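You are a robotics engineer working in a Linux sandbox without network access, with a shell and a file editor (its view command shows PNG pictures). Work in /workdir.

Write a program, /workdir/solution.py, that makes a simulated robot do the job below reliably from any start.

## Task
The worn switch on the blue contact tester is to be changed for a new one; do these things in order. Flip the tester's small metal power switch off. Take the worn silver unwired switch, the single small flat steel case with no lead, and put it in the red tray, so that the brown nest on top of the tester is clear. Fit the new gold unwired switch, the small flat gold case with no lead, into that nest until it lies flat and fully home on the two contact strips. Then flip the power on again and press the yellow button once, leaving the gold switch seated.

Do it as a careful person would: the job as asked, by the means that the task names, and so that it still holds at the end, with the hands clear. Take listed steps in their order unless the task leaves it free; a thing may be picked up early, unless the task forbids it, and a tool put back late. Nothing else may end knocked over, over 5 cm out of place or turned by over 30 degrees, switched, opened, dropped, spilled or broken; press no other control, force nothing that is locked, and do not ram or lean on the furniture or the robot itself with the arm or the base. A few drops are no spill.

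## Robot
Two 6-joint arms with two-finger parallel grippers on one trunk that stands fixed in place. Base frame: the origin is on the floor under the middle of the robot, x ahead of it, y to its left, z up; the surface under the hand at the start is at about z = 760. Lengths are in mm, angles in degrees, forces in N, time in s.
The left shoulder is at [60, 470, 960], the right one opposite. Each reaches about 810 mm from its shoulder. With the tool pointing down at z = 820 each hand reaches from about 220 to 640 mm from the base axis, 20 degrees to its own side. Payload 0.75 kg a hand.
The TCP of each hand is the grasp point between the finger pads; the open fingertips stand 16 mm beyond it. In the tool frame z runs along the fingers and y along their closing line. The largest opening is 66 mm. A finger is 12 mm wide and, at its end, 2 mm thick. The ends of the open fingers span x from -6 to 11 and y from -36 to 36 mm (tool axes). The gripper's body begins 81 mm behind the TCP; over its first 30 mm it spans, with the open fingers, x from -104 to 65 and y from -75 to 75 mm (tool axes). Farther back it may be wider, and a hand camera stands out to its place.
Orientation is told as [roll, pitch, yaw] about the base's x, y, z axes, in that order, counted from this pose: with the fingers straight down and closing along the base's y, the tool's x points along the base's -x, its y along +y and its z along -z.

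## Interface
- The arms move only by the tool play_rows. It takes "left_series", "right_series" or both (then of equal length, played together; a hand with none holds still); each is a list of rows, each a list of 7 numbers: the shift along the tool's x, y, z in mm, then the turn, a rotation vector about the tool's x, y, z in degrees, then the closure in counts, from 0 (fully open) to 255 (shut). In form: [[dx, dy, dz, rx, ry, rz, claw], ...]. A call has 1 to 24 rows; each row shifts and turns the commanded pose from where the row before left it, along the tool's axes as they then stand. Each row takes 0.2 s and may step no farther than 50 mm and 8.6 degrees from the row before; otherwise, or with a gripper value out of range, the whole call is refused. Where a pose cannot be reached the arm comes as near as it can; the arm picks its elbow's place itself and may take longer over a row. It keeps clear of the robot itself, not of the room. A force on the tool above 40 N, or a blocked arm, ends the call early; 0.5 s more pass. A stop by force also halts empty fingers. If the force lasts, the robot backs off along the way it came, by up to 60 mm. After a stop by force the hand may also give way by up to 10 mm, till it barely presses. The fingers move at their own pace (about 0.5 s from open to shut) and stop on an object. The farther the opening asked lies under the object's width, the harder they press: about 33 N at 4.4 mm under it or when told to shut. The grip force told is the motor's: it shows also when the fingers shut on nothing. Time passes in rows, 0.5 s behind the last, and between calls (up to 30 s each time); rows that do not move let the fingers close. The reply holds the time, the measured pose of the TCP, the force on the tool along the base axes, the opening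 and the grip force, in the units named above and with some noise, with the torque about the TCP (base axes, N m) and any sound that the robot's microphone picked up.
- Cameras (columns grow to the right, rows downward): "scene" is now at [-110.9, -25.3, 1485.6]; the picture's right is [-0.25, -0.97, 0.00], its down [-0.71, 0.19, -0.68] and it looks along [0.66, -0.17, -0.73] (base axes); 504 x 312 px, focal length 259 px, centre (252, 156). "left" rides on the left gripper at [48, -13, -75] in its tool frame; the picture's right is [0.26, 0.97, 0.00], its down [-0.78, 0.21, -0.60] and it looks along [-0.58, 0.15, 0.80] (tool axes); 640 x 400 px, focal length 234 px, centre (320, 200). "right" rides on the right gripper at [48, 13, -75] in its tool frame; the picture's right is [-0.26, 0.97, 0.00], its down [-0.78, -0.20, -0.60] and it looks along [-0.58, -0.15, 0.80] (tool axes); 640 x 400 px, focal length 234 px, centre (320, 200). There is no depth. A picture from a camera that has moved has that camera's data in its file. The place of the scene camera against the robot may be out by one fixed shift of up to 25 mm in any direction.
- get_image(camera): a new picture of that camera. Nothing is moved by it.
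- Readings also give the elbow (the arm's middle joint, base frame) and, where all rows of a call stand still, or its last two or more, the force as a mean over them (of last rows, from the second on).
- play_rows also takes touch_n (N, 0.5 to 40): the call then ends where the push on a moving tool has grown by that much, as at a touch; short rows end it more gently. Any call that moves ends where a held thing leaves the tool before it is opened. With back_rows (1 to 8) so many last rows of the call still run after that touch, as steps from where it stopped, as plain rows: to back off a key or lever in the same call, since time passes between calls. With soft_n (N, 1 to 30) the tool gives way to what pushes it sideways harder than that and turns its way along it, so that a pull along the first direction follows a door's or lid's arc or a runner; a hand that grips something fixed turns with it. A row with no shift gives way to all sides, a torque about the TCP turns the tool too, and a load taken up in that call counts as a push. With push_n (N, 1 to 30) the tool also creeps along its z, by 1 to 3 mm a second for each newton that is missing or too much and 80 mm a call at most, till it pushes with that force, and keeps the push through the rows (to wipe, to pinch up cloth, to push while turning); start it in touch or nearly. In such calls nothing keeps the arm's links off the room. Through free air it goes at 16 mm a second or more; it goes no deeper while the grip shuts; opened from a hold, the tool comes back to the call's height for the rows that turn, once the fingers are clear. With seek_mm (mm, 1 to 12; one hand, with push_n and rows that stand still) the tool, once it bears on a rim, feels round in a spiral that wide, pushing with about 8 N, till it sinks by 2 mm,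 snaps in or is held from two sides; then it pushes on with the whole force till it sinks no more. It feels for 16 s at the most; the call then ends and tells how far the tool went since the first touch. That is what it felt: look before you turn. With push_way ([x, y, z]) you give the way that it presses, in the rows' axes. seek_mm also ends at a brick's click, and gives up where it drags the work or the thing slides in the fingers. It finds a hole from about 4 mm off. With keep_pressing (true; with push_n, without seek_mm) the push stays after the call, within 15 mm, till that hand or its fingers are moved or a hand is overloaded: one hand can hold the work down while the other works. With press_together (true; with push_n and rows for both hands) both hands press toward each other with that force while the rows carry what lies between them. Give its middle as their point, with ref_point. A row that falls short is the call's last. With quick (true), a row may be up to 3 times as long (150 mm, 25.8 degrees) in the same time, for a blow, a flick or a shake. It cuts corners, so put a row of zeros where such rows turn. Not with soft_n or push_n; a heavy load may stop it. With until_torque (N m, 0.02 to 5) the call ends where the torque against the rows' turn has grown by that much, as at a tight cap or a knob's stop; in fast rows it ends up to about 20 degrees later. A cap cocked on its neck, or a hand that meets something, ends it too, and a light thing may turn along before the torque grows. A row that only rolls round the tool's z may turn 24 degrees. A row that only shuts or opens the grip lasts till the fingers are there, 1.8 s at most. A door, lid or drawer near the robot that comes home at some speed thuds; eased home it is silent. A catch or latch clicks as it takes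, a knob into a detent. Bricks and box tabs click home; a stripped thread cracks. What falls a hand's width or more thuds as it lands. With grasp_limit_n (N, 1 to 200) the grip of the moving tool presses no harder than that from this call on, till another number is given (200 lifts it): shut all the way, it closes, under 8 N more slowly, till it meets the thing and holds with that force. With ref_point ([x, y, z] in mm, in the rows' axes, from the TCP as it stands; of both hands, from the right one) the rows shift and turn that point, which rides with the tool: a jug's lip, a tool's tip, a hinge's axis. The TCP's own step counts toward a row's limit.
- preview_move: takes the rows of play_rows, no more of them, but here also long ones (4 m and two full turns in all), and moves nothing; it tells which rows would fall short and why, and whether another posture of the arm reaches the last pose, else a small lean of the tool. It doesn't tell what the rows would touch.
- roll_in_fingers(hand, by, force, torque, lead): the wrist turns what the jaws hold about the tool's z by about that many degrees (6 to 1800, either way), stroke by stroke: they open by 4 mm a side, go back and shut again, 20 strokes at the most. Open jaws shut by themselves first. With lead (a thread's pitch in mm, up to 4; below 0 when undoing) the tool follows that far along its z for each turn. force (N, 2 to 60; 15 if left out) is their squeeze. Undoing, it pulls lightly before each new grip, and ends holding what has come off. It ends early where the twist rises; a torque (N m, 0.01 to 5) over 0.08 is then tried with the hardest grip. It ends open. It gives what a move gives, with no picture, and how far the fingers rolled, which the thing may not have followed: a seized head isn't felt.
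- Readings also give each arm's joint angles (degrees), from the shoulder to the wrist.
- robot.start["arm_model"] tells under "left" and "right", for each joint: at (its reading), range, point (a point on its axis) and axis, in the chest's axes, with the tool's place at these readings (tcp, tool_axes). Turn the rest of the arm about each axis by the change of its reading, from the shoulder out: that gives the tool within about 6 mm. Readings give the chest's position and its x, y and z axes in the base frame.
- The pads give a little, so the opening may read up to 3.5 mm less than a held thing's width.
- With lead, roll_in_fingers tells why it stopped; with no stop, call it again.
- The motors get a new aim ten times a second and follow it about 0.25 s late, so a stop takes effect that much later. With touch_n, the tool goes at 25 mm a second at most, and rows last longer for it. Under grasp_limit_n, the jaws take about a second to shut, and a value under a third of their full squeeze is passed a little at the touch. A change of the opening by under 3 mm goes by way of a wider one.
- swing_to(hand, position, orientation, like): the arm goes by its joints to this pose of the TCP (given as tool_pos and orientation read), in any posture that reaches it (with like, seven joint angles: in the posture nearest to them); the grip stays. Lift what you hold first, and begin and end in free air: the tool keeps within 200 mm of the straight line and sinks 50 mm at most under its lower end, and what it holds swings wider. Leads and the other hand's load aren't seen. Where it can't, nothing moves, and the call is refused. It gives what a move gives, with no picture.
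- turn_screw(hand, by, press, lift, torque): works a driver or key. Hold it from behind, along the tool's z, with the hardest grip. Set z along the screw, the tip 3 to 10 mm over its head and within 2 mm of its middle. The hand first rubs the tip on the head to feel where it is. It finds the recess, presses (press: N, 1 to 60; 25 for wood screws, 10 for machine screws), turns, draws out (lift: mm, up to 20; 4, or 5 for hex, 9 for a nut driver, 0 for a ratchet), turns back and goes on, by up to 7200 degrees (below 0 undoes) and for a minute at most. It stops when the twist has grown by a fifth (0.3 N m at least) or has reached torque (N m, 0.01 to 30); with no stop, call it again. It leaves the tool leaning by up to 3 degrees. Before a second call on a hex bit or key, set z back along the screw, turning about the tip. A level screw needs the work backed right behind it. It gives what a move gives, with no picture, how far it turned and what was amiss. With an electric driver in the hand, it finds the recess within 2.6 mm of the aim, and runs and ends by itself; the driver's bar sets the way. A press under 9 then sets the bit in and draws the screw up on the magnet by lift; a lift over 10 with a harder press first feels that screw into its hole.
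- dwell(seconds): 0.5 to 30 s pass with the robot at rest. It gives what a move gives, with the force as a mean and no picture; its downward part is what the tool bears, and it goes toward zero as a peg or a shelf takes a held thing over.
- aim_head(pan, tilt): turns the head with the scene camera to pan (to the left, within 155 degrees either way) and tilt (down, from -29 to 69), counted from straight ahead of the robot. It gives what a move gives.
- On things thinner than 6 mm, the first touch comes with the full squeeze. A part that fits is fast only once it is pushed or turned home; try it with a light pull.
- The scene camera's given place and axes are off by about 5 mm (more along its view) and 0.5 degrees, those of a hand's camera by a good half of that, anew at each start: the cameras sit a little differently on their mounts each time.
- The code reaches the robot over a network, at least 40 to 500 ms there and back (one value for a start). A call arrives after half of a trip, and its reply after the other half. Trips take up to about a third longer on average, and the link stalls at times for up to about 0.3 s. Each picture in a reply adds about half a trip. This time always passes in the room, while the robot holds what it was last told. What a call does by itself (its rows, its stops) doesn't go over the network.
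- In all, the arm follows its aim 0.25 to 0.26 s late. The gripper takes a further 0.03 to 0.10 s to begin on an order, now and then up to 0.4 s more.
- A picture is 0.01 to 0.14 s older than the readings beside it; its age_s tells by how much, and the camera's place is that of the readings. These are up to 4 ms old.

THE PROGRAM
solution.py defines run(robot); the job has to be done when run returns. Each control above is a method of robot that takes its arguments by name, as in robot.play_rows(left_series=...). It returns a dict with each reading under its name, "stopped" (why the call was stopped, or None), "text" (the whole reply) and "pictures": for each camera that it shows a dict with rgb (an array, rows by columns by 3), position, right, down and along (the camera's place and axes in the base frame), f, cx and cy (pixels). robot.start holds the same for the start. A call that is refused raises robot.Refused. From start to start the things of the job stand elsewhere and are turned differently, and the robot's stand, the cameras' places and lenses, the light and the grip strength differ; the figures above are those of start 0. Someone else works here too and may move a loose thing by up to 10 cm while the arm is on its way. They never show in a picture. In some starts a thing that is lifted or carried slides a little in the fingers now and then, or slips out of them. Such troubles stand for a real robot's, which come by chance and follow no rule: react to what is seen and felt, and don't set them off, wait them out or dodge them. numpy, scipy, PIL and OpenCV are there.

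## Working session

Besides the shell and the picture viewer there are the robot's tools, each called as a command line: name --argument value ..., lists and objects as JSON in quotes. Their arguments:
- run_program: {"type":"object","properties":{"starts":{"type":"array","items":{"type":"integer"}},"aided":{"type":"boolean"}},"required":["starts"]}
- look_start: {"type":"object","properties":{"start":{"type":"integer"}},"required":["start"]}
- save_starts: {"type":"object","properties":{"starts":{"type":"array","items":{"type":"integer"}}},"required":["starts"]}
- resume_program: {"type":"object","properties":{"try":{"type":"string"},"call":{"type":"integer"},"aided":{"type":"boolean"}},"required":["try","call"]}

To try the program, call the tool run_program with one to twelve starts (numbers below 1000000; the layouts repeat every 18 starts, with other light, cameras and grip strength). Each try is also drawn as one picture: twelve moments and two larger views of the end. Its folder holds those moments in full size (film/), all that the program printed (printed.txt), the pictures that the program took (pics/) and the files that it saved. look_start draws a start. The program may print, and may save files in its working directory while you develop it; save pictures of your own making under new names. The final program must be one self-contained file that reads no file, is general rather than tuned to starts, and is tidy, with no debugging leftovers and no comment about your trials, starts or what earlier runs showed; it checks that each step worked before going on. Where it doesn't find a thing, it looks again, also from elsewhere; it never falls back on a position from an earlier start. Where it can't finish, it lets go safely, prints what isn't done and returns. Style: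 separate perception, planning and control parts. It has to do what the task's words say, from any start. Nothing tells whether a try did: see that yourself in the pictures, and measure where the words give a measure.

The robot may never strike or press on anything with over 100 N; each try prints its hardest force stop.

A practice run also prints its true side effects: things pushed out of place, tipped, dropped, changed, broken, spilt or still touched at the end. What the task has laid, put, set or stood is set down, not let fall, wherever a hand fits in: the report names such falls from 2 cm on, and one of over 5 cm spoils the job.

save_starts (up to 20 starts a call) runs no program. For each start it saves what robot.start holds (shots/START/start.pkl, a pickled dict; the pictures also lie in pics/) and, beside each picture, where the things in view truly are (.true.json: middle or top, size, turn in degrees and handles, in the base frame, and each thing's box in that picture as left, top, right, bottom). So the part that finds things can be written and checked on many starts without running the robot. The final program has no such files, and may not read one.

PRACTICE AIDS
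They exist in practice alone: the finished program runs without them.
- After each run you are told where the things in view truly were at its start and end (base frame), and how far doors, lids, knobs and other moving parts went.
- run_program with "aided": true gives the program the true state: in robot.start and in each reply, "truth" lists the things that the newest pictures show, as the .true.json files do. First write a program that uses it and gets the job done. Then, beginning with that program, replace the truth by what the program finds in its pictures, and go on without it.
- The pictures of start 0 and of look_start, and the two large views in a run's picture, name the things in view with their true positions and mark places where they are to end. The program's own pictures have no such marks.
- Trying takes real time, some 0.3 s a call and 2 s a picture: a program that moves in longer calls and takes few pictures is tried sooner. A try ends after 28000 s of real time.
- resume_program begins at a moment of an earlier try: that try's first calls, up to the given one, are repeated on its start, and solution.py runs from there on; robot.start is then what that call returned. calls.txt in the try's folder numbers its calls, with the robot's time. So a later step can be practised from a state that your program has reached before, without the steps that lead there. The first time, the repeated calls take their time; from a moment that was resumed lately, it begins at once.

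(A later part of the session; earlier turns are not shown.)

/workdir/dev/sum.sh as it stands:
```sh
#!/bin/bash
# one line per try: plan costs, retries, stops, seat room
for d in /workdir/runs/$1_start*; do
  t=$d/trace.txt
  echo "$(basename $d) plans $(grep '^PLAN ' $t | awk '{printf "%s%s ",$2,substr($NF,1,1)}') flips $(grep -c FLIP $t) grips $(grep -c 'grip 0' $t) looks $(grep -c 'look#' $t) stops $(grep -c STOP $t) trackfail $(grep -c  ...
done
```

run_program --starts '[40,41,42,43,44,45,46,47,48,49,50,55]'

```text
start 40: the program ran to its end; ended at 172 s after 114 calls; force stops 0; side effects: none; picture: runs/030_start40/film.png
truly, at the start (base frame, mm): tester power switch middle [551.0, 107.0, 839.0], turned to 18.0 degrees (shut -18.0, open 18.0); unwired switch middle [562.0, 239.0, 836.0], turned -126.0 degrees; red parts tray top [418.0, 73.0, 763.0], turned 125.0 degrees; unwired switch middle [322.0, 285.0, 764.0], turned 101.0 degrees; tester nest top [550.0, 232.0, 830.0], turned -90.0 degrees; test button middle [547.0, 160.0, 827.0], slid to -0.0 (shut 0.0, open 4.0); parts tray middle [418.0, 73.0, 780.0], turned 125.0 degrees; heat dial middle [564.0, -131.0, 845.0], turned to 0.0 degrees (shut 0.0, open 180.0); cooling fan switch middle [560.0, -186.0, 852.0], turned to -18.0 degrees (shut -18.0, open 18.0); wired switch middle [364.0, 549.0, 843.0], turned -47.0 degrees; switch bunch middle [586.0, 482.0, 805.0], turned -90.0 degrees; switch bunch middle [523.0, 530.0, 789.0], turned -90.0 degrees; white sleeve bunch middle [525.0, 558.0, 822.0], turned -87.0 degrees
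truly, at the end (base frame, mm): tester power switch middle [551.0, 107.0, 839.0], turned to 18.0 degrees (shut -18.0, open 18.0); unwired switch middle [422.0, 72.0, 768.0], turned -126.0 degrees; red parts tray top [419.0, 72.0, 763.0], turned 126.0 degrees; unwired switch middle [552.0, 231.0, 834.0], turned 90.0 degrees; tester nest top [550.0, 232.0, 830.0], turned -90.0 degrees; test button middle [547.0, 160.0, 827.0], slid to -0.0 (shut 0.0, open 4.0); wired switch middle [396.0, 644.0, 858.0], turned -72.0 degrees; white sleeve bunch middle [525.0, 558.0, 822.0], turned -87.0 degrees; switch bunch middle [523.0, 530.0, 789.0], turned -90.0 degrees; wired switch middle [378.0, 696.0, 870.0], turned -100.0 degrees; switch bunch middle [514.0, 609.0, 821.0], turned -90.0 degrees; switch bunch middle [586.0, 482.0, 805.0], turned -90.0 degrees; white sleeve bunch middle [590.0, 529.0, 828.0], turned -91.0 degrees; steel case middle [333.0, 663.0, 764.0], turned -106.0 degrees; heat dial middle [564.0, -131.0, 845.0], turned to 0.0 degrees (shut 0.0, open 180.0); switch bunch middle [548.0, 638.0, 790.0], turned -90.0 degrees
truly, parts that move: tester power switch turns from -18 (shut) to 18 (open) degrees: 18 at the start, -18 to 18 on the way, 18 at the end; test button slides from 0 (shut) to 4 (open) mm: -0 at the start, -0 to 4 on the way, -0 at the end; heat dial turns from 0 (shut) to 180 (open) degrees: 0 at the start, 0 to 0 on the way, 0 at the end; cooling fan switch turns from -18 (shut) to 18 (open) degrees: -18 at the start, -18 to -18 on the way, -18 at the end

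start 41: the program ran to its end; ended at 147 s after 118 calls; force stops 0; side effects: none; picture: runs/030_start41/film.png
truly, at the start (base frame, mm): tester power switch middle [501.0, 57.0, 839.0], turned to 18.0 degrees (shut -18.0, open 18.0); unwired switch middle [500.0, 165.0, 836.0], turned -90.0 degrees; red parts tray top [320.0, -70.0, 763.0], turned -90.0 degrees; unwired switch middle [340.0, 150.0, 764.0], turned -90.0 degrees; tester nest top [500.0, 182.0, 830.0], turned -90.0 degrees; test button middle [497.0, 110.0, 827.0], slid to -0.0 (shut 0.0, open 4.0); parts tray middle [320.0, -70.0, 780.0], turned -90.0 degrees; heat dial middle [514.0, -181.0, 845.0], turned to 0.0 degrees (shut 0.0, open 180.0); wired switch middle [314.0, 499.0, 843.0], turned -47.0 degrees
truly, at the end (base frame, mm): tester power switch middle [501.0, 57.0, 839.0], turned to 18.0 degrees (shut -18.0, open 18.0); unwired switch middle [322.0, -71.0, 768.0], turned -123.0 degrees; red parts tray top [320.0, -71.0, 763.0], turned -90.0 degrees; unwired switch middle [500.0, 183.0, 834.0], turned -90.0 degrees; tester nest top [500.0, 182.0, 830.0], turned -90.0 degrees; test button middle [497.0, 110.0, 827.0], slid to -0.0 (shut 0.0, open 4.0); wired switch middle [314.0, 499.0, 843.0], turned -47.0 degrees; wired switch middle [346.0, 594.0, 858.0], turned -72.0 degrees; wired switch middle [327.0, 550.0, 805.0], turned -159.0 degrees; white sleeve bunch middle [475.0, 508.0, 822.0], turned -87.0 degrees; switch bunch middle [473.0, 480.0, 789.0], turned -90.0 degrees; cooling fan switch middle [510.0, -236.0, 852.0], turned to -18.0 degrees (shut -18.0, open 18.0); switch bunch middle [463.0, 559.0, 821.0], turned -90.0 degrees; wired switch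 middle [331.0, 638.0, 862.0], turned -76.0 degrees; steel case middle [267.0, 531.0, 764.0], turned -110.0 degrees; wired switch middle [401.0, 616.0, 858.0], turned -91.0 degrees
truly, parts that move: tester power switch turns from -18 (shut) to 18 (open) degrees: 18 at the start, -18 to 18 on the way, 18 at the end; test button slides from 0 (shut) to 4 (open) mm: -0 at the start, -0 to 4 on the way, -0 at the end; heat dial turns from 0 (shut) to 180 (open) degrees: 0 at the start, 0 to 0 on the way, 0 at the end; cooling fan switch turns from -18 (shut) to 18 (open) degrees: -18 at the start, -18 to -18 on the way, -18 at the end

start 42: the program ran to its end; ended at 438 s after 303 calls; force stops 0; side effects: none; picture: runs/030_start42/film.png
truly, at the start (base frame, mm): unwired switch middle [511.0, 37.0, 836.0], turned -70.0 degrees; red parts tray top [361.0, -174.0, 763.0], turned -114.0 degrees; unwired switch middle [263.0, -16.0, 764.0], turned 167.0 degrees; tester nest top [500.0, 32.0, 830.0], turned -90.0 degrees; test button middle [497.0, -40.0, 827.0], slid to -0.0 (shut 0.0, open 4.0); heat dial middle [514.0, -331.0, 845.0], turned to 0.0 degrees (shut 0.0, open 180.0); parts tray middle [361.0, -174.0, 780.0], turned -114.0 degrees; wired switch middle [314.0, 349.0, 843.0], turned -47.0 degrees; switch bunch middle [473.0, 330.0, 789.0], turned -90.0 degrees; switch bunch middle [536.0, 282.0, 805.0], turned -90.0 degrees; white sleeve bunch middle [475.0, 358.0, 822.0], turned -87.0 degrees; wired switch middle [327.0, 400.0, 805.0], turned -159.0 degrees
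truly, at the end (base frame, mm): tester power switch middle [501.0, -93.0, 839.0], turned to 18.0 degrees (shut -18.0, open 18.0); unwired switch middle [367.0, -172.0, 768.0], turned -89.0 degrees; red parts tray top [363.0, -173.0, 763.0], turned -113.0 degrees; unwired switch middle [502.0, 33.0, 834.0], turned -90.0 degrees; tester nest top [500.0, 32.0, 830.0], turned -90.0 degrees; test button middle [497.0, -40.0, 827.0], slid to -0.0 (shut 0.0, open 4.0); wired switch middle [314.0, 349.0, 843.0], turned -47.0 degrees; wired switch middle [346.0, 444.0, 858.0], turned -72.0 degrees; wired switch middle [328.0, 496.0, 870.0], turned -100.0 degrees; wired switch middle [331.0, 488.0, 862.0], turned -76.0 degrees; wired switch middle [401.0, 466.0, 858.0], turned -91.0 degrees; wired switch middle [386.0, 498.0, 857.0], turned -75.0 degrees; steel case middle [267.0, 381.0, 764.0], turned -110.0 degrees; wired switch middle [310.0, 463.0, 789.0], turned -81.0 degrees; switch bunch middle [463.0, 409.0, 821.0], turned -90.0 degrees; white sleeve bunch middle [475.0, 358.0, 822.0], turned -87.0 degrees
truly, parts that move: test button slides from 0 (shut) to 4 (open) mm: -0 at the start, -0 to 4 on the way, -0 at the end; heat dial turns from 0 (shut) to 180 (open) degrees: 0 at the start, 0 to 0 on the way, 0 at the end; tester power switch turns from -18 (shut) to 18 (open) degrees: 18 at the start, -18 to 18 on the way, 18 at the end; cooling fan switch turns from -18 (shut) to 18 (open) degrees: -18 at the start, -18 to -18 on the way, -18 at the end

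start 43: the program ran to its end; ended at 221 s after 166 calls; force stops 0; side effects: none; picture: runs/030_start43/film.png
truly, at the start (base frame, mm): tester power switch middle [501.0, 7.0, 839.0], turned to 18.0 degrees (shut -18.0, open 18.0); unwired switch middle [500.0, 115.0, 836.0], turned -90.0 degrees; red parts tray top [320.0, -120.0, 763.0], turned -90.0 degrees; unwired switch middle [340.0, 100.0, 764.0], turned -90.0 degrees; tester nest top [500.0, 132.0, 830.0], turned -90.0 degrees; test button middle [497.0, 60.0, 827.0], slid to -0.0 (shut 0.0, open 4.0); parts tray middle [320.0, -120.0, 780.0], turned -90.0 degrees; wired switch middle [314.0, 449.0, 843.0], turned -47.0 degrees; heat dial middle [514.0, -231.0, 845.0], turned to 0.0 degrees (shut 0.0, open 180.0); switch bunch middle [536.0, 382.0, 805.0], turned -90.0 degrees; switch bunch middle [473.0, 430.0, 789.0], turned -90.0 degrees; white sleeve bunch middle [475.0, 458.0, 822.0], turned -87.0 degrees; white sleeve bunch middle [540.0, 429.0, 828.0], turned -91.0 degrees; switch bunch middle [463.0, 509.0, 821.0], turned -90.0 degrees; wired switch middle [327.0, 500.0, 805.0], turned -159.0 degrees; wired switch middle [346.0, 544.0, 858.0], turned -72.0 degrees
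truly, at the end (base frame, mm): tester power switch middle [501.0, 7.0, 839.0], turned to 18.0 degrees (shut -18.0, open 18.0); unwired switch middle [318.0, -97.0, 768.0], turned 178.0 degrees; red parts tray top [321.0, -122.0, 763.0], turned -90.0 degrees; unwired switch middle [500.0, 133.0, 834.0], turned -90.0 degrees; tester nest top [500.0, 132.0, 830.0], turned -90.0 degrees; test button middle [497.0, 60.0, 827.0], slid to -0.0 (shut 0.0, open 4.0); wired switch middle [314.0, 449.0, 843.0], turned -47.0 degrees; wired switch middle [346.0, 544.0, 858.0], turned -72.0 degrees; wired switch middle [328.0, 596.0, 870.0], turned -100.0 degrees; wired switch middle [401.0, 566.0, 858.0], turned -91.0 degrees; white sleeve bunch middle [475.0, 458.0, 822.0], turned -87.0 degrees; switch bunch middle [463.0, 509.0, 821.0], turned -90.0 degrees; wired switch middle [386.0, 598.0, 857.0], turned -75.0 degrees; cooling fan switch middle [510.0, -286.0, 852.0], turned to -18.0 degrees (shut -18.0, open 18.0); switch bunch middle [473.0, 430.0, 789.0], turned -90.0 degrees; wired switch middle [310.0, 563.0, 789.0], turned -81.0 degrees
truly, parts that move: tester power switch turns from -18 (shut) to 18 (open) degrees: 18 at the start, -18 to 18 on the way, 18 at the end; test button slides from 0 (shut) to 4 (open) mm: -0 at the start, -0 to 4 on the way, -0 at the end; heat dial turns from 0 (shut) to 180 (open) degrees: 0 at the start, 0 to 0 on the way, 0 at the end; cooling fan switch turns from -18 (shut) to 18 (open) degrees: -18 at the start, -18 to -18 on the way, -18 at the end
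gold switch: the case slipped from the fingers; looking again

start 44: the program ran to its end; ended at 507 s after 290 calls; force stops 0; side effects: none; picture: runs/030_start44/film.png
truly, at the start (base frame, mm): tester power switch middle [551.0, -43.0, 839.0], turned to 18.0 degrees (shut -18.0, open 18.0); unwired switch middle [554.0, 70.0, 836.0], turned -45.0 degrees; red parts tray top [418.0, -228.0, 763.0], turned 160.0 degrees; unwired switch middle [369.0, -80.0, 764.0], turned 137.0 degrees; tester nest top [550.0, 82.0, 830.0], turned -90.0 degrees; test button middle [547.0, 10.0, 827.0], slid to -0.0 (shut 0.0, open 4.0); parts tray middle [418.0, -228.0, 780.0], turned 160.0 degrees; heat dial middle [564.0, -281.0, 845.0], turned to 0.0 degrees (shut 0.0, open 180.0); cooling fan switch middle [560.0, -336.0, 852.0], turned to -18.0 degrees (shut -18.0, open 18.0); wired switch middle [364.0, 399.0, 843.0], turned -47.0 degrees
truly, at the end (base frame, mm): tester power switch middle [551.0, -43.0, 839.0], turned to 18.0 degrees (shut -18.0, open 18.0); unwired switch middle [423.0, -225.0, 768.0], turned -63.0 degrees; red parts tray top [418.0, -228.0, 763.0], turned 160.0 degrees; unwired switch middle [549.0, 84.0, 834.0], turned 89.0 degrees; tester nest top [550.0, 82.0, 830.0], turned -90.0 degrees; test button middle [547.0, 10.0, 827.0], slid to -0.0 (shut 0.0, open 4.0); wired switch middle [364.0, 399.0, 843.0], turned -47.0 degrees; wired switch middle [396.0, 494.0, 858.0], turned -72.0 degrees; wired switch middle [378.0, 546.0, 870.0], turned -100.0 degrees; wired switch middle [451.0, 516.0, 858.0], turned -91.0 degrees; steel case middle [317.0, 431.0, 764.0], turned -110.0 degrees; wired switch middle [436.0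, 548.0, 857.0], turned -75.0 degrees; wired switch middle [360.0, 513.0, 789.0], turned -81.0 degrees; white sleeve bunch middle [525.0, 408.0, 822.0], turned -87.0 degrees; switch bunch middle [514.0, 459.0, 821.0], turned -90.0 degrees; steel case middle [333.0, 513.0, 764.0], turned -106.0 degrees
truly, parts that move: tester power switch turns from -18 (shut) to 18 (open) degrees: 18 at the start, -18 to 18 on the way, 18 at the end; test button slides from 0 (shut) to 4 (open) mm: -0 at the start, -0 to 4 on the way, -0 at the end; heat dial turns from 0 (shut) to 180 (open) degrees: 0 at the start, 0 to 0 on the way, 0 at the end; cooling fan switch turns from -18 (shut) to 18 (open) degrees: -18 at the start, -18 to -18 on the way, -18 at the end

start 45: the program ran to its end; ended at 245 s after 145 calls; force stops 0; side effects: none; picture: runs/030_start45/film.png
truly, at the start (base frame, mm): tester power switch middle [501.0, 7.0, 839.0], turned to 18.0 degrees (shut -18.0, open 18.0); unwired switch middle [493.0, 144.0, 836.0], turned -168.0 degrees; red parts tray top [314.0, -175.0, 763.0], turned 17.0 degrees; unwired switch middle [350.0, 210.0, 764.0], turned -74.0 degrees; tester nest top [500.0, 132.0, 830.0], turned -90.0 degrees; test button middle [497.0, 60.0, 827.0], slid to -0.0 (shut 0.0, open 4.0); parts tray middle [314.0, -175.0, 780.0], turned 17.0 degrees; wired switch middle [314.0, 449.0, 843.0], turned -47.0 degrees; heat dial middle [514.0, -231.0, 845.0], turned to 0.0 degrees (shut 0.0, open 180.0); switch bunch middle [536.0, 382.0, 805.0], turned -90.0 degrees; switch bunch middle [473.0, 430.0, 789.0], turned -90.0 degrees; white sleeve bunch middle [475.0, 458.0, 822.0], turned -87.0 degrees; white sleeve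 bunch middle [540.0, 429.0, 828.0], turned -91.0 degrees; wired switch middle [327.0, 500.0, 805.0], turned -159.0 degrees; switch bunch middle [464.0, 509.0, 821.0], turned -90.0 degrees; wired switch middle [346.0, 544.0, 858.0], turned -72.0 degrees
truly, at the end (base frame, mm): tester power switch middle [501.0, 7.0, 839.0], turned to 18.0 degrees (shut -18.0, open 18.0); unwired switch middle [315.0, -177.0, 768.0], turned -61.0 degrees; red parts tray top [314.0, -175.0, 763.0], turned 17.0 degrees; unwired switch middle [500.0, 132.0, 834.0], turned -90.0 degrees; tester nest top [500.0, 132.0, 830.0], turned -90.0 degrees; test button middle [497.0, 60.0, 827.0], slid to -0.0 (shut 0.0, open 4.0); wired switch middle [314.0, 449.0, 843.0], turned -48.0 degrees; wired switch middle [346.0, 543.0, 858.0], turned -72.0 degrees; wired switch middle [328.0, 596.0, 870.0], turned -100.0 degrees; white sleeve bunch middle [474.0, 458.0, 822.0], turned -88.0 degrees; wired switch middle [401.0, 565.0, 858.0], turned -91.0 degrees; steel case middle [267.0, 481.0, 764.0], turned -110.0 degrees; switch bunch middle [464.0, 509.0, 821.0], turned -90.0 degrees; switch bunch middle [473.0, 430.0, 789.0], turned -90.0 degrees; wired switch middle [386.0, 598.0, 857.0], turned -75.0 degrees; cooling fan switch middle [510.0, -286.0, 852.0], turned to -18.0 degrees (shut -18.0, open 18.0)
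truly, parts that move: tester power switch turns from -18 (shut) to 18 (open) degrees: 18 at the start, -18 to 18 on the way, 18 at the end; test button slides from 0 (shut) to 4 (open) mm: -0 at the start, -0 to 4 on the way, -0 at the end; heat dial turns from 0 (shut) to 180 (open) degrees: 0 at the start, 0 to 0 on the way, 0 at the end; cooling fan switch turns from -18 (shut) to 18 (open) degrees: -18 at the start, -18 to -18 on the way, -18 at the end

start 46: the program ran to its end; ended at 274 s after 149 calls; force stops 0; side effects: none; picture: runs/030_start46/film.png
truly, at the start (base frame, mm): tester power switch middle [501.0, 7.0, 839.0], turned to 18.0 degrees (shut -18.0, open 18.0); unwired switch middle [500.0, 115.0, 836.0], turned -90.0 degrees; red parts tray top [320.0, -120.0, 763.0], turned -90.0 degrees; unwired switch middle [340.0, 100.0, 764.0], turned -90.0 degrees; tester nest top [500.0, 132.0, 830.0], turned -90.0 degrees; parts tray middle [320.0, -120.0, 780.0], turned -90.0 degrees; wired switch middle [314.0, 449.0, 843.0], turned -47.0 degrees; heat dial middle [514.0, -231.0, 845.0], turned to 0.0 degrees (shut 0.0, open 180.0); switch bunch middle [536.0, 382.0, 805.0], turned -90.0 degrees; switch bunch middle [473.0, 430.0, 789.0], turned -90.0 degrees; white sleeve bunch middle [475.0, 458.0, 822.0], turned -87.0 degrees; cooling fan switch middle [510.0, -286.0, 852.0], turned to -18.0 degrees (shut -18.0, open 18.0); white sleeve bunch middle [540.0, 429.0, 828.0], turned -91.0 degrees; switch bunch middle [464.0, 509.0, 821.0], turned -90.0 degrees; wired switch middle [327.0, 500.0, 805.0], turned -159.0 degrees; wired switch middle [346.0, 544.0, 858.0], turned -72.0 degrees
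truly, at the end (base frame, mm): tester power switch middle [501.0, 7.0, 839.0], turned to 18.0 degrees (shut -18.0, open 18.0); unwired switch middle [325.0, -114.0, 768.0], turned -56.0 degrees; red parts tray top [322.0, -117.0, 763.0], turned -90.0 degrees; unwired switch middle [498.0, 134.0, 834.0], turned -90.0 degrees; tester nest top [500.0, 132.0, 830.0], turned -90.0 degrees; test button middle [497.0, 60.0, 827.0], slid to -0.0 (shut 0.0, open 4.0); wired switch middle [346.0, 544.0, 858.0], turned -72.0 degrees; cooling fan switch middle [510.0, -286.0, 852.0], turned to -18.0 degrees (shut -18.0, open 18.0); wired switch middle [328.0, 596.0, 870.0], turned -100.0 degrees; white sleeve bunch middle [475.0, 458.0, 822.0], turned -87.0 degrees; heat dial middle [514.0, -231.0, 845.0], turned to 0.0 degrees (shut 0.0, open 180.0); switch bunch middle [464.0, 509.0, 821.0], turned -90.0 degrees; switch bunch middle [473.0, 430.0, 789.0], turned -90.0 degrees; wired switch middle [386.0, 598.0, 857.0], turned -75.0 degrees; steel case middle [283.0, 563.0, 764.0], turned -106.0 degrees; switch bunch middle [536.0, 382.0, 805.0], turned -90.0 degrees
truly, parts that move: tester power switch turns from -18 (shut) to 18 (open) degrees: 18 at the start, -18 to 18 on the way, 18 at the end; heat dial turns from 0 (shut) to 180 (open) degrees: 0 at the start, 0 to 0 on the way, 0 at the end; cooling fan switch turns from -18 (shut) to 18 (open) degrees: -18 at the start, -18 to -18 on the way, -18 at the end; test button slides from 0 (shut) to 4 (open) mm: -0 at the start, -0 to 4 on the way, -0 at the end

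start 47: the program ran to its end; ended at 244 s after 157 calls; force stops 0; side effects: none; picture: runs/030_start47/film.png
truly, at the start (base frame, mm): tester power switch middle [551.0, 7.0, 839.0], turned to 18.0 degrees (shut -18.0, open 18.0); unwired switch middle [550.0, 115.0, 836.0], turned -90.0 degrees; red parts tray top [370.0, -120.0, 763.0], turned -90.0 degrees; unwired switch middle [390.0, 100.0, 764.0], turned -90.0 degrees; tester nest top [550.0, 132.0, 830.0], turned -90.0 degrees; test button middle [547.0, 60.0, 827.0], slid to -0.0 (shut 0.0, open 4.0); parts tray middle [370.0, -120.0, 780.0], turned -90.0 degrees; heat dial middle [564.0, -231.0, 845.0], turned to 0.0 degrees (shut 0.0, open 180.0); cooling fan switch middle [560.0, -286.0, 852.0], turned to -18.0 degrees (shut -18.0, open 18.0); wired switch middle [364.0, 449.0, 843.0], turned -47.0 degrees
truly, at the end (base frame, mm): tester power switch middle [551.0, 7.0, 839.0], turned to 18.0 degrees (shut -18.0, open 18.0); unwired switch middle [378.0, -118.0, 768.0], turned -149.0 degrees; red parts tray top [373.0, -117.0, 763.0], turned -90.0 degrees; unwired switch middle [550.0, 132.0, 834.0], turned -90.0 degrees; tester nest top [550.0, 132.0, 830.0], turned -90.0 degrees; test button middle [547.0, 60.0, 827.0], slid to -0.0 (shut 0.0, open 4.0); wired switch middle [378.0, 596.0, 870.0], turned -100.0 degrees; white sleeve bunch middle [525.0, 458.0, 822.0], turned -87.0 degrees; switch bunch middle [514.0, 509.0, 821.0], turned -90.0 degrees; cooling fan switch middle [560.0, -286.0, 852.0], turned to -18.0 degrees (shut -18.0, open 18.0); switch bunch middle [523.0, 430.0, 789.0], turned -90.0 degrees; heat dial middle [564.0, -231.0, 845.0],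 turned to 0.0 degrees (shut 0.0, open 180.0); parts tray middle [373.0, -117.0, 780.0], turned -90.0 degrees; white sleeve bunch middle [590.0, 429.0, 828.0], turned -91.0 degrees; switch bunch middle [586.0, 382.0, 805.0], turned -90.0 degrees; switch bunch middle [548.0, 538.0, 790.0], turned -90.0 degrees
truly, parts that move: tester power switch turns from -18 (shut) to 18 (open) degrees: 18 at the start, -18 to 18 on the way, 18 at the end; test button slides from 0 (shut) to 4 (open) mm: -0 at the start, -0 to 4 on the way, -0 at the end; heat dial turns from 0 (shut) to 180 (open) degrees: 0 at the start, 0 to 0 on the way, 0 at the end; cooling fan switch turns from -18 (shut) to 18 (open) degrees: -18 at the start, -18 to -18 on the way, -18 at the end

start 48: the program ran to its end; ended at 218 s after 160 calls; force stops 0; side effects: none; picture: runs/030_start48/film.png
truly, at the start (base frame, mm): tester power switch middle [501.0, 7.0, 839.0], turned to 18.0 degrees (shut -18.0, open 18.0); unwired switch middle [500.0, 115.0, 836.0], turned -90.0 degrees; red parts tray top [320.0, -120.0, 763.0], turned -90.0 degrees; unwired switch middle [340.0, 100.0, 764.0], turned -90.0 degrees; tester nest top [500.0, 132.0, 830.0], turned -90.0 degrees; test button middle [497.0, 60.0, 827.0], slid to -0.0 (shut 0.0, open 4.0); parts tray middle [320.0, -120.0, 780.0], turned -90.0 degrees; heat dial middle [514.0, -231.0, 845.0], turned to 0.0 degrees (shut 0.0, open 180.0); wired switch middle [314.0, 449.0, 843.0], turned -47.0 degrees; cooling fan switch middle [510.0, -286.0, 852.0], turned to -18.0 degrees (shut -18.0, open 18.0); white sleeve bunch middle [475.0, 458.0, 822.0], turned -87.0 degrees; switch bunch middle [473.0, 430.0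, 789.0], turned -90.0 degrees; switch bunch middle [536.0, 382.0, 805.0], turned -90.0 degrees; wired switch middle [327.0, 500.0, 805.0], turned -159.0 degrees; wired switch middle [346.0, 544.0, 858.0], turned -72.0 degrees; switch bunch middle [463.0, 509.0, 821.0], turned -90.0 degrees
truly, at the end (base frame, mm): tester power switch middle [501.0, 7.0, 839.0], turned to 18.0 degrees (shut -18.0, open 18.0); unwired switch middle [323.0, -94.0, 768.0], turned -180.0 degrees; red parts tray top [320.0, -120.0, 763.0], turned -90.0 degrees; unwired switch middle [499.0, 132.0, 834.0], turned -89.0 degrees; tester nest top [500.0, 132.0, 830.0], turned -90.0 degrees; test button middle [497.0, 60.0, 827.0], slid to -0.0 (shut 0.0, open 4.0); wired switch middle [314.0, 449.0, 843.0], turned -47.0 degrees; wired switch middle [346.0, 544.0, 858.0], turned -72.0 degrees; wired switch middle [327.0, 500.0, 805.0], turned -159.0 degrees; wired switch middle [331.0, 588.0, 862.0], turned -76.0 degrees; wired switch middle [328.0, 596.0, 870.0], turned -100.0 degrees; white sleeve bunch middle [475.0, 458.0, 822.0], turned -87.0 degrees; wired switch middle [401.0, 566.0, 858.0], turned -91.0 degrees; steel case middle [267.0, 481.0, 764.0], turned -110.0 degrees; cooling fan switch middle [510.0, -286.0, 852.0], turned to -18.0 degrees (shut -18.0, open 18.0); switch bunch middle [463.0, 509.0, 821.0], turned -90.0 degrees
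truly, parts that move: tester power switch turns from -18 (shut) to 18 (open) degrees: 18 at the start, -18 to 18 on the way, 18 at the end; test button slides from 0 (shut) to 4 (open) mm: -0 at the start, -0 to 4 on the way, -0 at the end; heat dial turns from 0 (shut) to 180 (open) degrees: 0 at the start, 0 to 0 on the way, 0 at the end; cooling fan switch turns from -18 (shut) to 18 (open) degrees: -18 at the start, -18 to -18 on the way, -18 at the end

start 49: the program ran to its end; ended at 226 s after 155 calls; force stops 0; side effects: none; picture: runs/030_start49/film.png
truly, at the start (base frame, mm): unwired switch middle [500.0, 215.0, 836.0], turned -90.0 degrees; red parts tray top [359.0, -132.0, 763.0], turned -82.0 degrees; unwired switch middle [376.0, 145.0, 764.0], turned 113.0 degrees; tester nest top [500.0, 232.0, 830.0], turned -90.0 degrees; test button middle [497.0, 160.0, 827.0], slid to -0.0 (shut 0.0, open 4.0); parts tray middle [359.0, -132.0, 780.0], turned -82.0 degrees; heat dial middle [514.0, -131.0, 845.0], turned to 0.0 degrees (shut 0.0, open 180.0); cooling fan switch middle [510.0, -186.0, 852.0], turned to -18.0 degrees (shut -18.0, open 18.0); wired switch middle [314.0, 549.0, 843.0], turned -47.0 degrees; switch bunch middle [536.0, 482.0, 805.0], turned -90.0 degrees; switch bunch middle [473.0, 530.0, 789.0], turned -90.0 degrees; white sleeve bunch middle [475.0, 558.0, 822.0], turned -87.0 degrees; white sleeve bunch middle [540.0, 529.0, 828.0], turned -91.0 degrees; switch bunch middle [464.0, 609.0, 821.0], turned -90.0 degrees; wired switch middle [327.0, 600.0, 805.0], turned -159.0 degrees
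truly, at the end (base frame, mm): tester power switch middle [501.0, 107.0, 839.0], turned to 18.0 degrees (shut -18.0, open 18.0); unwired switch middle [358.0, -133.0, 768.0], turned -60.0 degrees; red parts tray top [359.0, -132.0, 763.0], turned -82.0 degrees; unwired switch middle [500.0, 233.0, 834.0], turned 90.0 degrees; tester nest top [500.0, 232.0, 830.0], turned -90.0 degrees; test button middle [497.0, 160.0, 827.0], slid to -0.0 (shut 0.0, open 4.0); wired switch middle [314.0, 549.0, 843.0], turned -47.0 degrees; white sleeve bunch middle [475.0, 558.0, 822.0], turned -87.0 degrees; wired switch middle [346.0, 644.0, 858.0], turned -72.0 degrees; switch bunch middle [473.0, 530.0, 789.0], turned -90.0 degrees; steel case middle [267.0, 581.0, 764.0], turned -110.0 degrees; parts tray middle [359.0, -132.0, 780.0], turned -82.0 degrees; switch bunch middle [464.0, 609.0, 821.0], turned -90.0 degrees; switch bunch middle [536.0, 482.0, 805.0], turned -90.0 degrees; white sleeve bunch middle [540.0, 529.0, 828.0], turned -91.0 degrees; heat dial middle [514.0, -131.0, 845.0], turned to 0.0 degrees (shut 0.0, open 180.0)
truly, parts that move: test button slides from 0 (shut) to 4 (open) mm: -0 at the start, -0 to 4 on the way, -0 at the end; heat dial turns from 0 (shut) to 180 (open) degrees: 0 at the start, 0 to 0 on the way, 0 at the end; cooling fan switch turns from -18 (shut) to 18 (open) degrees: -18 at the start, -18 to -18 on the way, -18 at the end; tester power switch turns from -18 (shut) to 18 (open) degrees: 18 at the start, -18 to 18 on the way, 18 at the end

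start 50: the program ran to its end; ended at 229 s after 156 calls; force stops 0; side effects: none; picture: runs/030_start50/film.png
truly, at the start (base frame, mm): tester power switch middle [501.0, 7.0, 839.0], turned to 18.0 degrees (shut -18.0, open 18.0); unwired switch middle [500.0, 115.0, 836.0], turned -90.0 degrees; red parts tray top [320.0, -120.0, 763.0], turned -90.0 degrees; unwired switch middle [340.0, 100.0, 764.0], turned -90.0 degrees; tester nest top [500.0, 132.0, 830.0], turned -90.0 degrees; test button middle [497.0, 60.0, 827.0], slid to -0.0 (shut 0.0, open 4.0); parts tray middle [320.0, -120.0, 780.0], turned -90.0 degrees; heat dial middle [514.0, -231.0, 845.0], turned to 0.0 degrees (shut 0.0, open 180.0); wired switch middle [314.0, 449.0, 843.0], turned -47.0 degrees; cooling fan switch middle [510.0, -286.0, 852.0], turned to -18.0 degrees (shut -18.0, open 18.0); switch bunch middle [536.0, 382.0, 805.0], turned -90.0 degrees; switch bunch middle [473.0, 430.0, 789.0], turned -90.0 degrees; white sleeve bunch middle [475.0, 458.0, 822.0], turned -87.0 degrees; white sleeve bunch middle [540.0, 429.0, 828.0], turned -91.0 degrees; switch bunch middle [464.0, 509.0, 821.0], turned -90.0 degrees; wired switch middle [327.0, 500.0, 805.0], turned -159.0 degrees
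truly, at the end (base frame, mm): tester power switch middle [501.0, 7.0, 839.0], turned to 18.0 degrees (shut -18.0, open 18.0); unwired switch middle [323.0, -114.0, 768.0], turned -58.0 degrees; red parts tray top [323.0, -116.0, 763.0], turned -90.0 degrees; unwired switch middle [499.0, 131.0, 834.0], turned -90.0 degrees; tester nest top [500.0, 132.0, 830.0], turned -90.0 degrees; test button middle [497.0, 60.0, 827.0], slid to -0.0 (shut 0.0, open 4.0); wired switch middle [314.0, 449.0, 843.0], turned -47.0 degrees; wired switch middle [346.0, 544.0, 858.0], turned -72.0 degrees; wired switch middle [327.0, 500.0, 805.0], turned -159.0 degrees; cooling fan switch middle [510.0, -286.0, 852.0], turned to -18.0 degrees (shut -18.0, open 18.0); wired switch middle [332.0, 588.0, 862.0], turned -76.0 degrees; wired switch middle [328.0, 596.0, 870.0], turned -100.0 degrees; steel case middle [267.0, 481.0, 764.0], turned -110.0 degrees; white sleeve bunch middle [475.0, 458.0, 822.0], turned -87.0 degrees; switch bunch middle [464.0, 509.0, 821.0], turned -90.0 degrees; heat dial middle [514.0, -231.0, 845.0], turned to 0.0 degrees (shut 0.0, open 180.0)
truly, parts that move: tester power switch turns from -18 (shut) to 18 (open) degrees: 18 at the start, -18 to 18 on the way, 18 at the end; test button slides from 0 (shut) to 4 (open) mm: -0 at the start, -0 to 4 on the way, -0 at the end; heat dial turns from 0 (shut) to 180 (open) degrees: 0 at the start, 0 to 0 on the way, 0 at the end; cooling fan switch turns from -18 (shut) to 18 (open) degrees: -18 at the start, -18 to -18 on the way, -18 at the end

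start 55: the program did not end by itself; ended at 203 s after 164 calls; force stops 0; side effects: spare is still touched; picture: runs/030_start55/film.png
truly, at the start (base frame, mm): tester power switch middle [501.0, -93.0, 839.0], turned to 18.0 degrees (shut -18.0, open 18.0); unwired switch middle [500.0, 15.0, 836.0], turned -90.0 degrees; red parts tray top [320.0, -220.0, 763.0], turned -90.0 degrees; unwired switch middle [340.0, 0.0, 764.0], turned -90.0 degrees; tester nest top [500.0, 32.0, 830.0], turned -90.0 degrees; parts tray middle [320.0, -220.0, 780.0], turned -90.0 degrees; wired switch middle [314.0, 349.0, 843.0], turned -47.0 degrees; heat dial middle [514.0, -331.0, 845.0], turned to 0.0 degrees (shut 0.0, open 180.0); switch bunch middle [473.0, 330.0, 789.0], turned -90.0 degrees; white sleeve bunch middle [475.0, 358.0, 822.0], turned -87.0 degrees; switch bunch middle [536.0, 282.0, 805.0], turned -90.0 degrees; wired switch middle [327.0, 400.0, 805.0], turned -159.0 degrees; wired switch middle [346.0, 444.0, 858.0], turned -72.0 degrees; steel case middle [267.0, 381.0, 764.0], turned -110.0 degrees; switch bunch middle [464.0, 409.0, 821.0], turned -90.0 degrees; white sleeve bunch middle [540.0, 329.0, 828.0], turned -91.0 degrees
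truly, at the end (base frame, mm): unwired switch middle [329.0, -221.0, 768.0], turned 153.0 degrees; red parts tray top [324.0, -218.0, 763.0], turned -90.0 degrees; unwired switch middle [502.0, 33.0, 834.0], turned -89.0 degrees; tester nest top [500.0, 32.0, 830.0], turned -90.0 degrees; test button middle [497.0, -40.0, 827.0], slid to -0.0 (shut 0.0, open 4.0); switch bunch middle [536.0, 282.0, 805.0], turned -90.0 degrees; switch bunch middle [679.0, 235.0, 782.0], turned -90.0 degrees; switch bunch middle [586.0, 307.0, 784.0], turned -90.0 degrees; switch bunch middle [473.0, 330.0, 789.0], turned -90.0 degrees; cooling fan switch middle [510.0, -386.0, 852.0], turned to -18.0 degrees (shut -18.0, open 18.0); white sleeve bunch middle [540.0, 329.0, 828.0], turned -91.0 degrees; heat dial middle [514.0, -331.0, 845.0], turned to 0.0 degrees (shut 0.0, open 180.0); parts tray middle [324.0, -218.0, 780.0], turned -90.0 degrees; white sleeve bunch middle [475.0, 358.0, 822.0], turned -87.0 degrees; switch bunch middle [464.0, 409.0, 821.0], turned -90.0 degrees; switch bunch middle [697.0, 375.0, 783.0], turned -90.0 degrees
truly, parts that move: tester power switch turns from -18 (shut) to 18 (open) degrees: 18 at the start, -18 to 18 on the way, -18 at the end; heat dial turns from 0 (shut) to 180 (open) degrees: 0 at the start, 0 to 0 on the way, 0 at the end; test button slides from 0 (shut) to 4 (open) mm: -0 at the start, -0 to -0 on the way, -0 at the end; cooling fan switch turns from -18 (shut) to 18 (open) degrees: -18 at the start, -18 to -18 on the way, -18 at the end
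```

```bash
cd /workdir; dev/sum.sh 030; ls runs/030_start55; cat runs/030_start55/printed.txt | tail -30; tail -5 runs/030_start55/calls.txt; tail -30 runs/030_start55/trace.txt | cut -c1-200
```

```text
030_start40 plans 6d 66d  flips 2 grips 3 looks 30 stops 0 trackfail 0 room 0.03  clicks 3 thud 0
030_start41 plans 23d 56d  flips 2 grips 3 looks 29 stops 0 trackfail 0 room 0.07  clicks 3 thud 0
030_start42 plans 95d 114d 100d 106d 101d 107d  flips 2 grips 8 looks 75 stops 0 trackfail 0 room -0.06 -inf -0.06 -inf -0.03  clicks 3 thud 0
030_start43 plans 44d 59d 79d 58d  flips 2 grips 5 looks 43 stops 1 trackfail 0 room -0.00 0.14  clicks 3 thud 0
030_start44 plans 39h 8d 118d 97d 94d 98d  flips 2 grips 7 looks 68 stops 0 trackfail 0 room -0.09 -0.13 -0.34 0.01  clicks 3 thud 0
030_start45 plans 17h 8d 62d  flips 2 grips 4 looks 35 stops 0 trackfail 0 room 0.11  clicks 3 thud 0
030_start46 plans 17h 10d 59d  flips 2 grips 4 looks 34 stops 0 trackfail 0 room 0.01  clicks 3 thud 0
030_start47 plans 31h 24d 76d  flips 2 grips 4 looks 34 stops 0 trackfail 0 room 0.04  clicks 3 thud 0
030_start48 plans 50d 59d 58d  flips 2 grips 4 looks 39 stops 0 trackfail 0 room -0.02 0.15  clicks 3 thud 0
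030_start49 plans 6h 15d 57d  flips 2 grips 4 looks 35 stops 0 trackfail 0 room 0.07  clicks 3 thud 0
030_start50 plans 13h 14d 59d  flips 2 grips 4 looks 35 stops 0 trackfail 0 room 0.11  clicks 3 thud 0
030_start55 plans  flips  grips  looks  stops  trackfail  room  clicks  thud 
calls.txt
film
film.png
pics
printed.txt
solution.py
160 199.7 s play_rows
161 200.5 s play_rows
162 200.6 s get_image
163 201.6 s play_rows
164 202.7 s play_rowsgrep: /workdir/runs/030_start55/trace.txt: No such file or directory
grep: /workdir/runs/030_start55/trace.txt: No such file or directory
grep: /workdir/runs/030_start55/trace.txt: No such file or directory
grep: /workdir/runs/030_start55/trace.txt: No such file or directory
grep: /workdir/runs/030_start55/trace.txt: No such file or directory
grep: /workdir/runs/030_start55/trace.txt: No such file or directory
grep: /workdir/runs/030_start55/trace.txt: No such file or directory
grep: /workdir/runs/030_start55/trace.txt: No such file or directory
grep: /workdir/runs/030_start55/trace.txt: No such file or directory
tail: cannot open 'runs/030_start55/trace.txt' for reading: No such file or directory
```

```bash
cd /workdir && ls -la --time-style=full-iso runs/030_start55 runs/030_start50 | head -30; ls -ld --time-style=full-iso runs/030_*; ls runs/030_start55/pics | tail -4; tail -32 runs/030_start55/calls.txt; free -m; cat /sys/fs/cgroup/memory.max /sys/fs/cgroup/memory.events /sys/fs/cgroup/memory.peak 2>/dev/null; df -h /workdir /tmp; dmesg 2>/dev/null | tail -5
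```

```text
runs/030_start50:
total 27920
drwxr-xr-x  4 agent agent     4096 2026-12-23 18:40:35.960106004 +0000 .
drwxr-xr-x 97 agent agent     4096 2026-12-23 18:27:13.888142025 +0000 ..
-rw-r--r--  1 agent agent     3225 1970-01-01 00:00:00.000000000 +0000 calls.txt
drwxr-xr-x  2 agent agent     4096 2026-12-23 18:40:35.936106005 +0000 film
-rw-r--r--  1 agent agent  1500425 1970-01-01 00:00:00.000000000 +0000 film.png
-rw-r--r--  1 agent agent    55168 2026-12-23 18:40:15.156106939 +0000 lag.pkl
-rw-r--r--  1 agent agent 26897727 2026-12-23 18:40:15.192106937 +0000 log.pkl
drwxr-xr-x  2 agent agent     4096 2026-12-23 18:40:10.828107133 +0000 pics
-rw-r--r--  1 agent agent        0 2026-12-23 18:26:34.287380472 +0000 printed.txt
-rw-r--r--  1 agent agent    88215 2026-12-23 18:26:33.725240373 +0000 solution.py
-rw-r--r--  1 agent agent      278 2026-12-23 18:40:15.193220722 +0000 tester.pkl
-rw-r--r--  1 agent agent    15184 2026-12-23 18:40:15.115589508 +0000 trace.txt

runs/030_start55:
total 1604
drwxr-xr-x  4 agent agent    4096 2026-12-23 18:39:53.984107889 +0000 .
drwxr-xr-x 97 agent agent    4096 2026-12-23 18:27:13.888142025 +0000 ..
-rw-r--r--  1 agent agent    3398 1970-01-01 00:00:00.000000000 +0000 calls.txt
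drwxr-xr-x  2 agent agent    4096 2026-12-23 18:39:53.960107891 +0000 film
-rw-r--r--  1 agent agent 1529734 1970-01-01 00:00:00.000000000 +0000 film.png
drwxr-xr-x  2 agent agent    4096 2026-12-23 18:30:25.932311085 +0000 pics
-rw-r--r--  1 agent agent       0 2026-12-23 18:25:58.524482898 +0000 printed.txt
-rw-r--r--  1 agent agent   88215 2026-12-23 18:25:58.029156187 +0000 solution.py
drwxr-xr-x 4 agent agent 4096 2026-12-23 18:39:57.336107739 +0000 runs/030_start40
drwxr-xr-x 4 agent agent 4096 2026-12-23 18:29:24.108136176 +0000 runs/030_start41
drwxr-xr-x 4 agent agent 4096 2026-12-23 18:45:33.516092641 +0000 runs/030_start42
drwxr-xr-x 4 agent agent 4096 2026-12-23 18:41:25.148103795 +0000 runs/030_start43
drwxr-xr-x 4 agent agent 4096 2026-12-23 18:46:45.848089393 +0000 runs/030_start44
drwxr-xr-x 4 agent agent 4096 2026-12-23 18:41:26.688103726 +0000 runs/030_start45
drwxr-xr-x 4 agent agent 4096 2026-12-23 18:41:02.536104811 +0000 runs/030_start46
drwxr-xr-x 4 agent agent 4096 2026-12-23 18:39:56.132107793 +0000 runs/030_start47
drwxr-xr-x 4 agent agent 4096 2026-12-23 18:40:35.204106038 +0000 runs/030_start48
drwxr-xr-x 4 agent agent 4096 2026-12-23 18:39:46.628108220 +0000 runs/030_start49
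drwxr-xr-x 4 agent agent 4096 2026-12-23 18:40:35.960106004 +0000 runs/030_start50
drwxr-xr-x 4 agent agent 4096 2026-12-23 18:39:53.984107889 +0000 runs/030_start55
181_left.json
181_left.png
190_left.json
190_left.png
133 172.4 s play_rows
134 174.2 s play_rows
135 175.2 s play_rows
136 175.3 s get_image
137 177.6 s play_rows
138 177.7 s get_image
139 180.3 s play_rows
140 180.4 s get_image
141 183.0 s play_rows
142 183.1 s get_image
143 184.6 s play_rows
144 186.4 s play_rows
145 186.5 s get_image
146 188.2 s play_rows
147 188.3 s get_image
148 189.5 s play_rows
149 190.5 s play_rows
150 191.9 s play_rows
151 192.0 s get_image
152 193.4 s play_rows
153 194.3 s play_rows
154 194.4 s get_image
155 195.4 s play_rows
156 196.2 s play_rows
157 197.0 s play_rows
158 197.8 s play_rows
159 198.8 s play_rows
160 199.7 s play_rows
161 200.5 s play_rows
162 200.6 s get_image
163 201.6 s play_rows
164 202.7 s play_rows
               total        used        free      shared  buff/cache   available
Mem:            3984         343        3406          13         460        3641
Swap:              0           0           0
Filesystem      Size  Used Avail Use% Mounted on
/dev/vda        252G  6.3G   75G   8% /
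/dev/vda        252G  6.3G   75G   8% /
```

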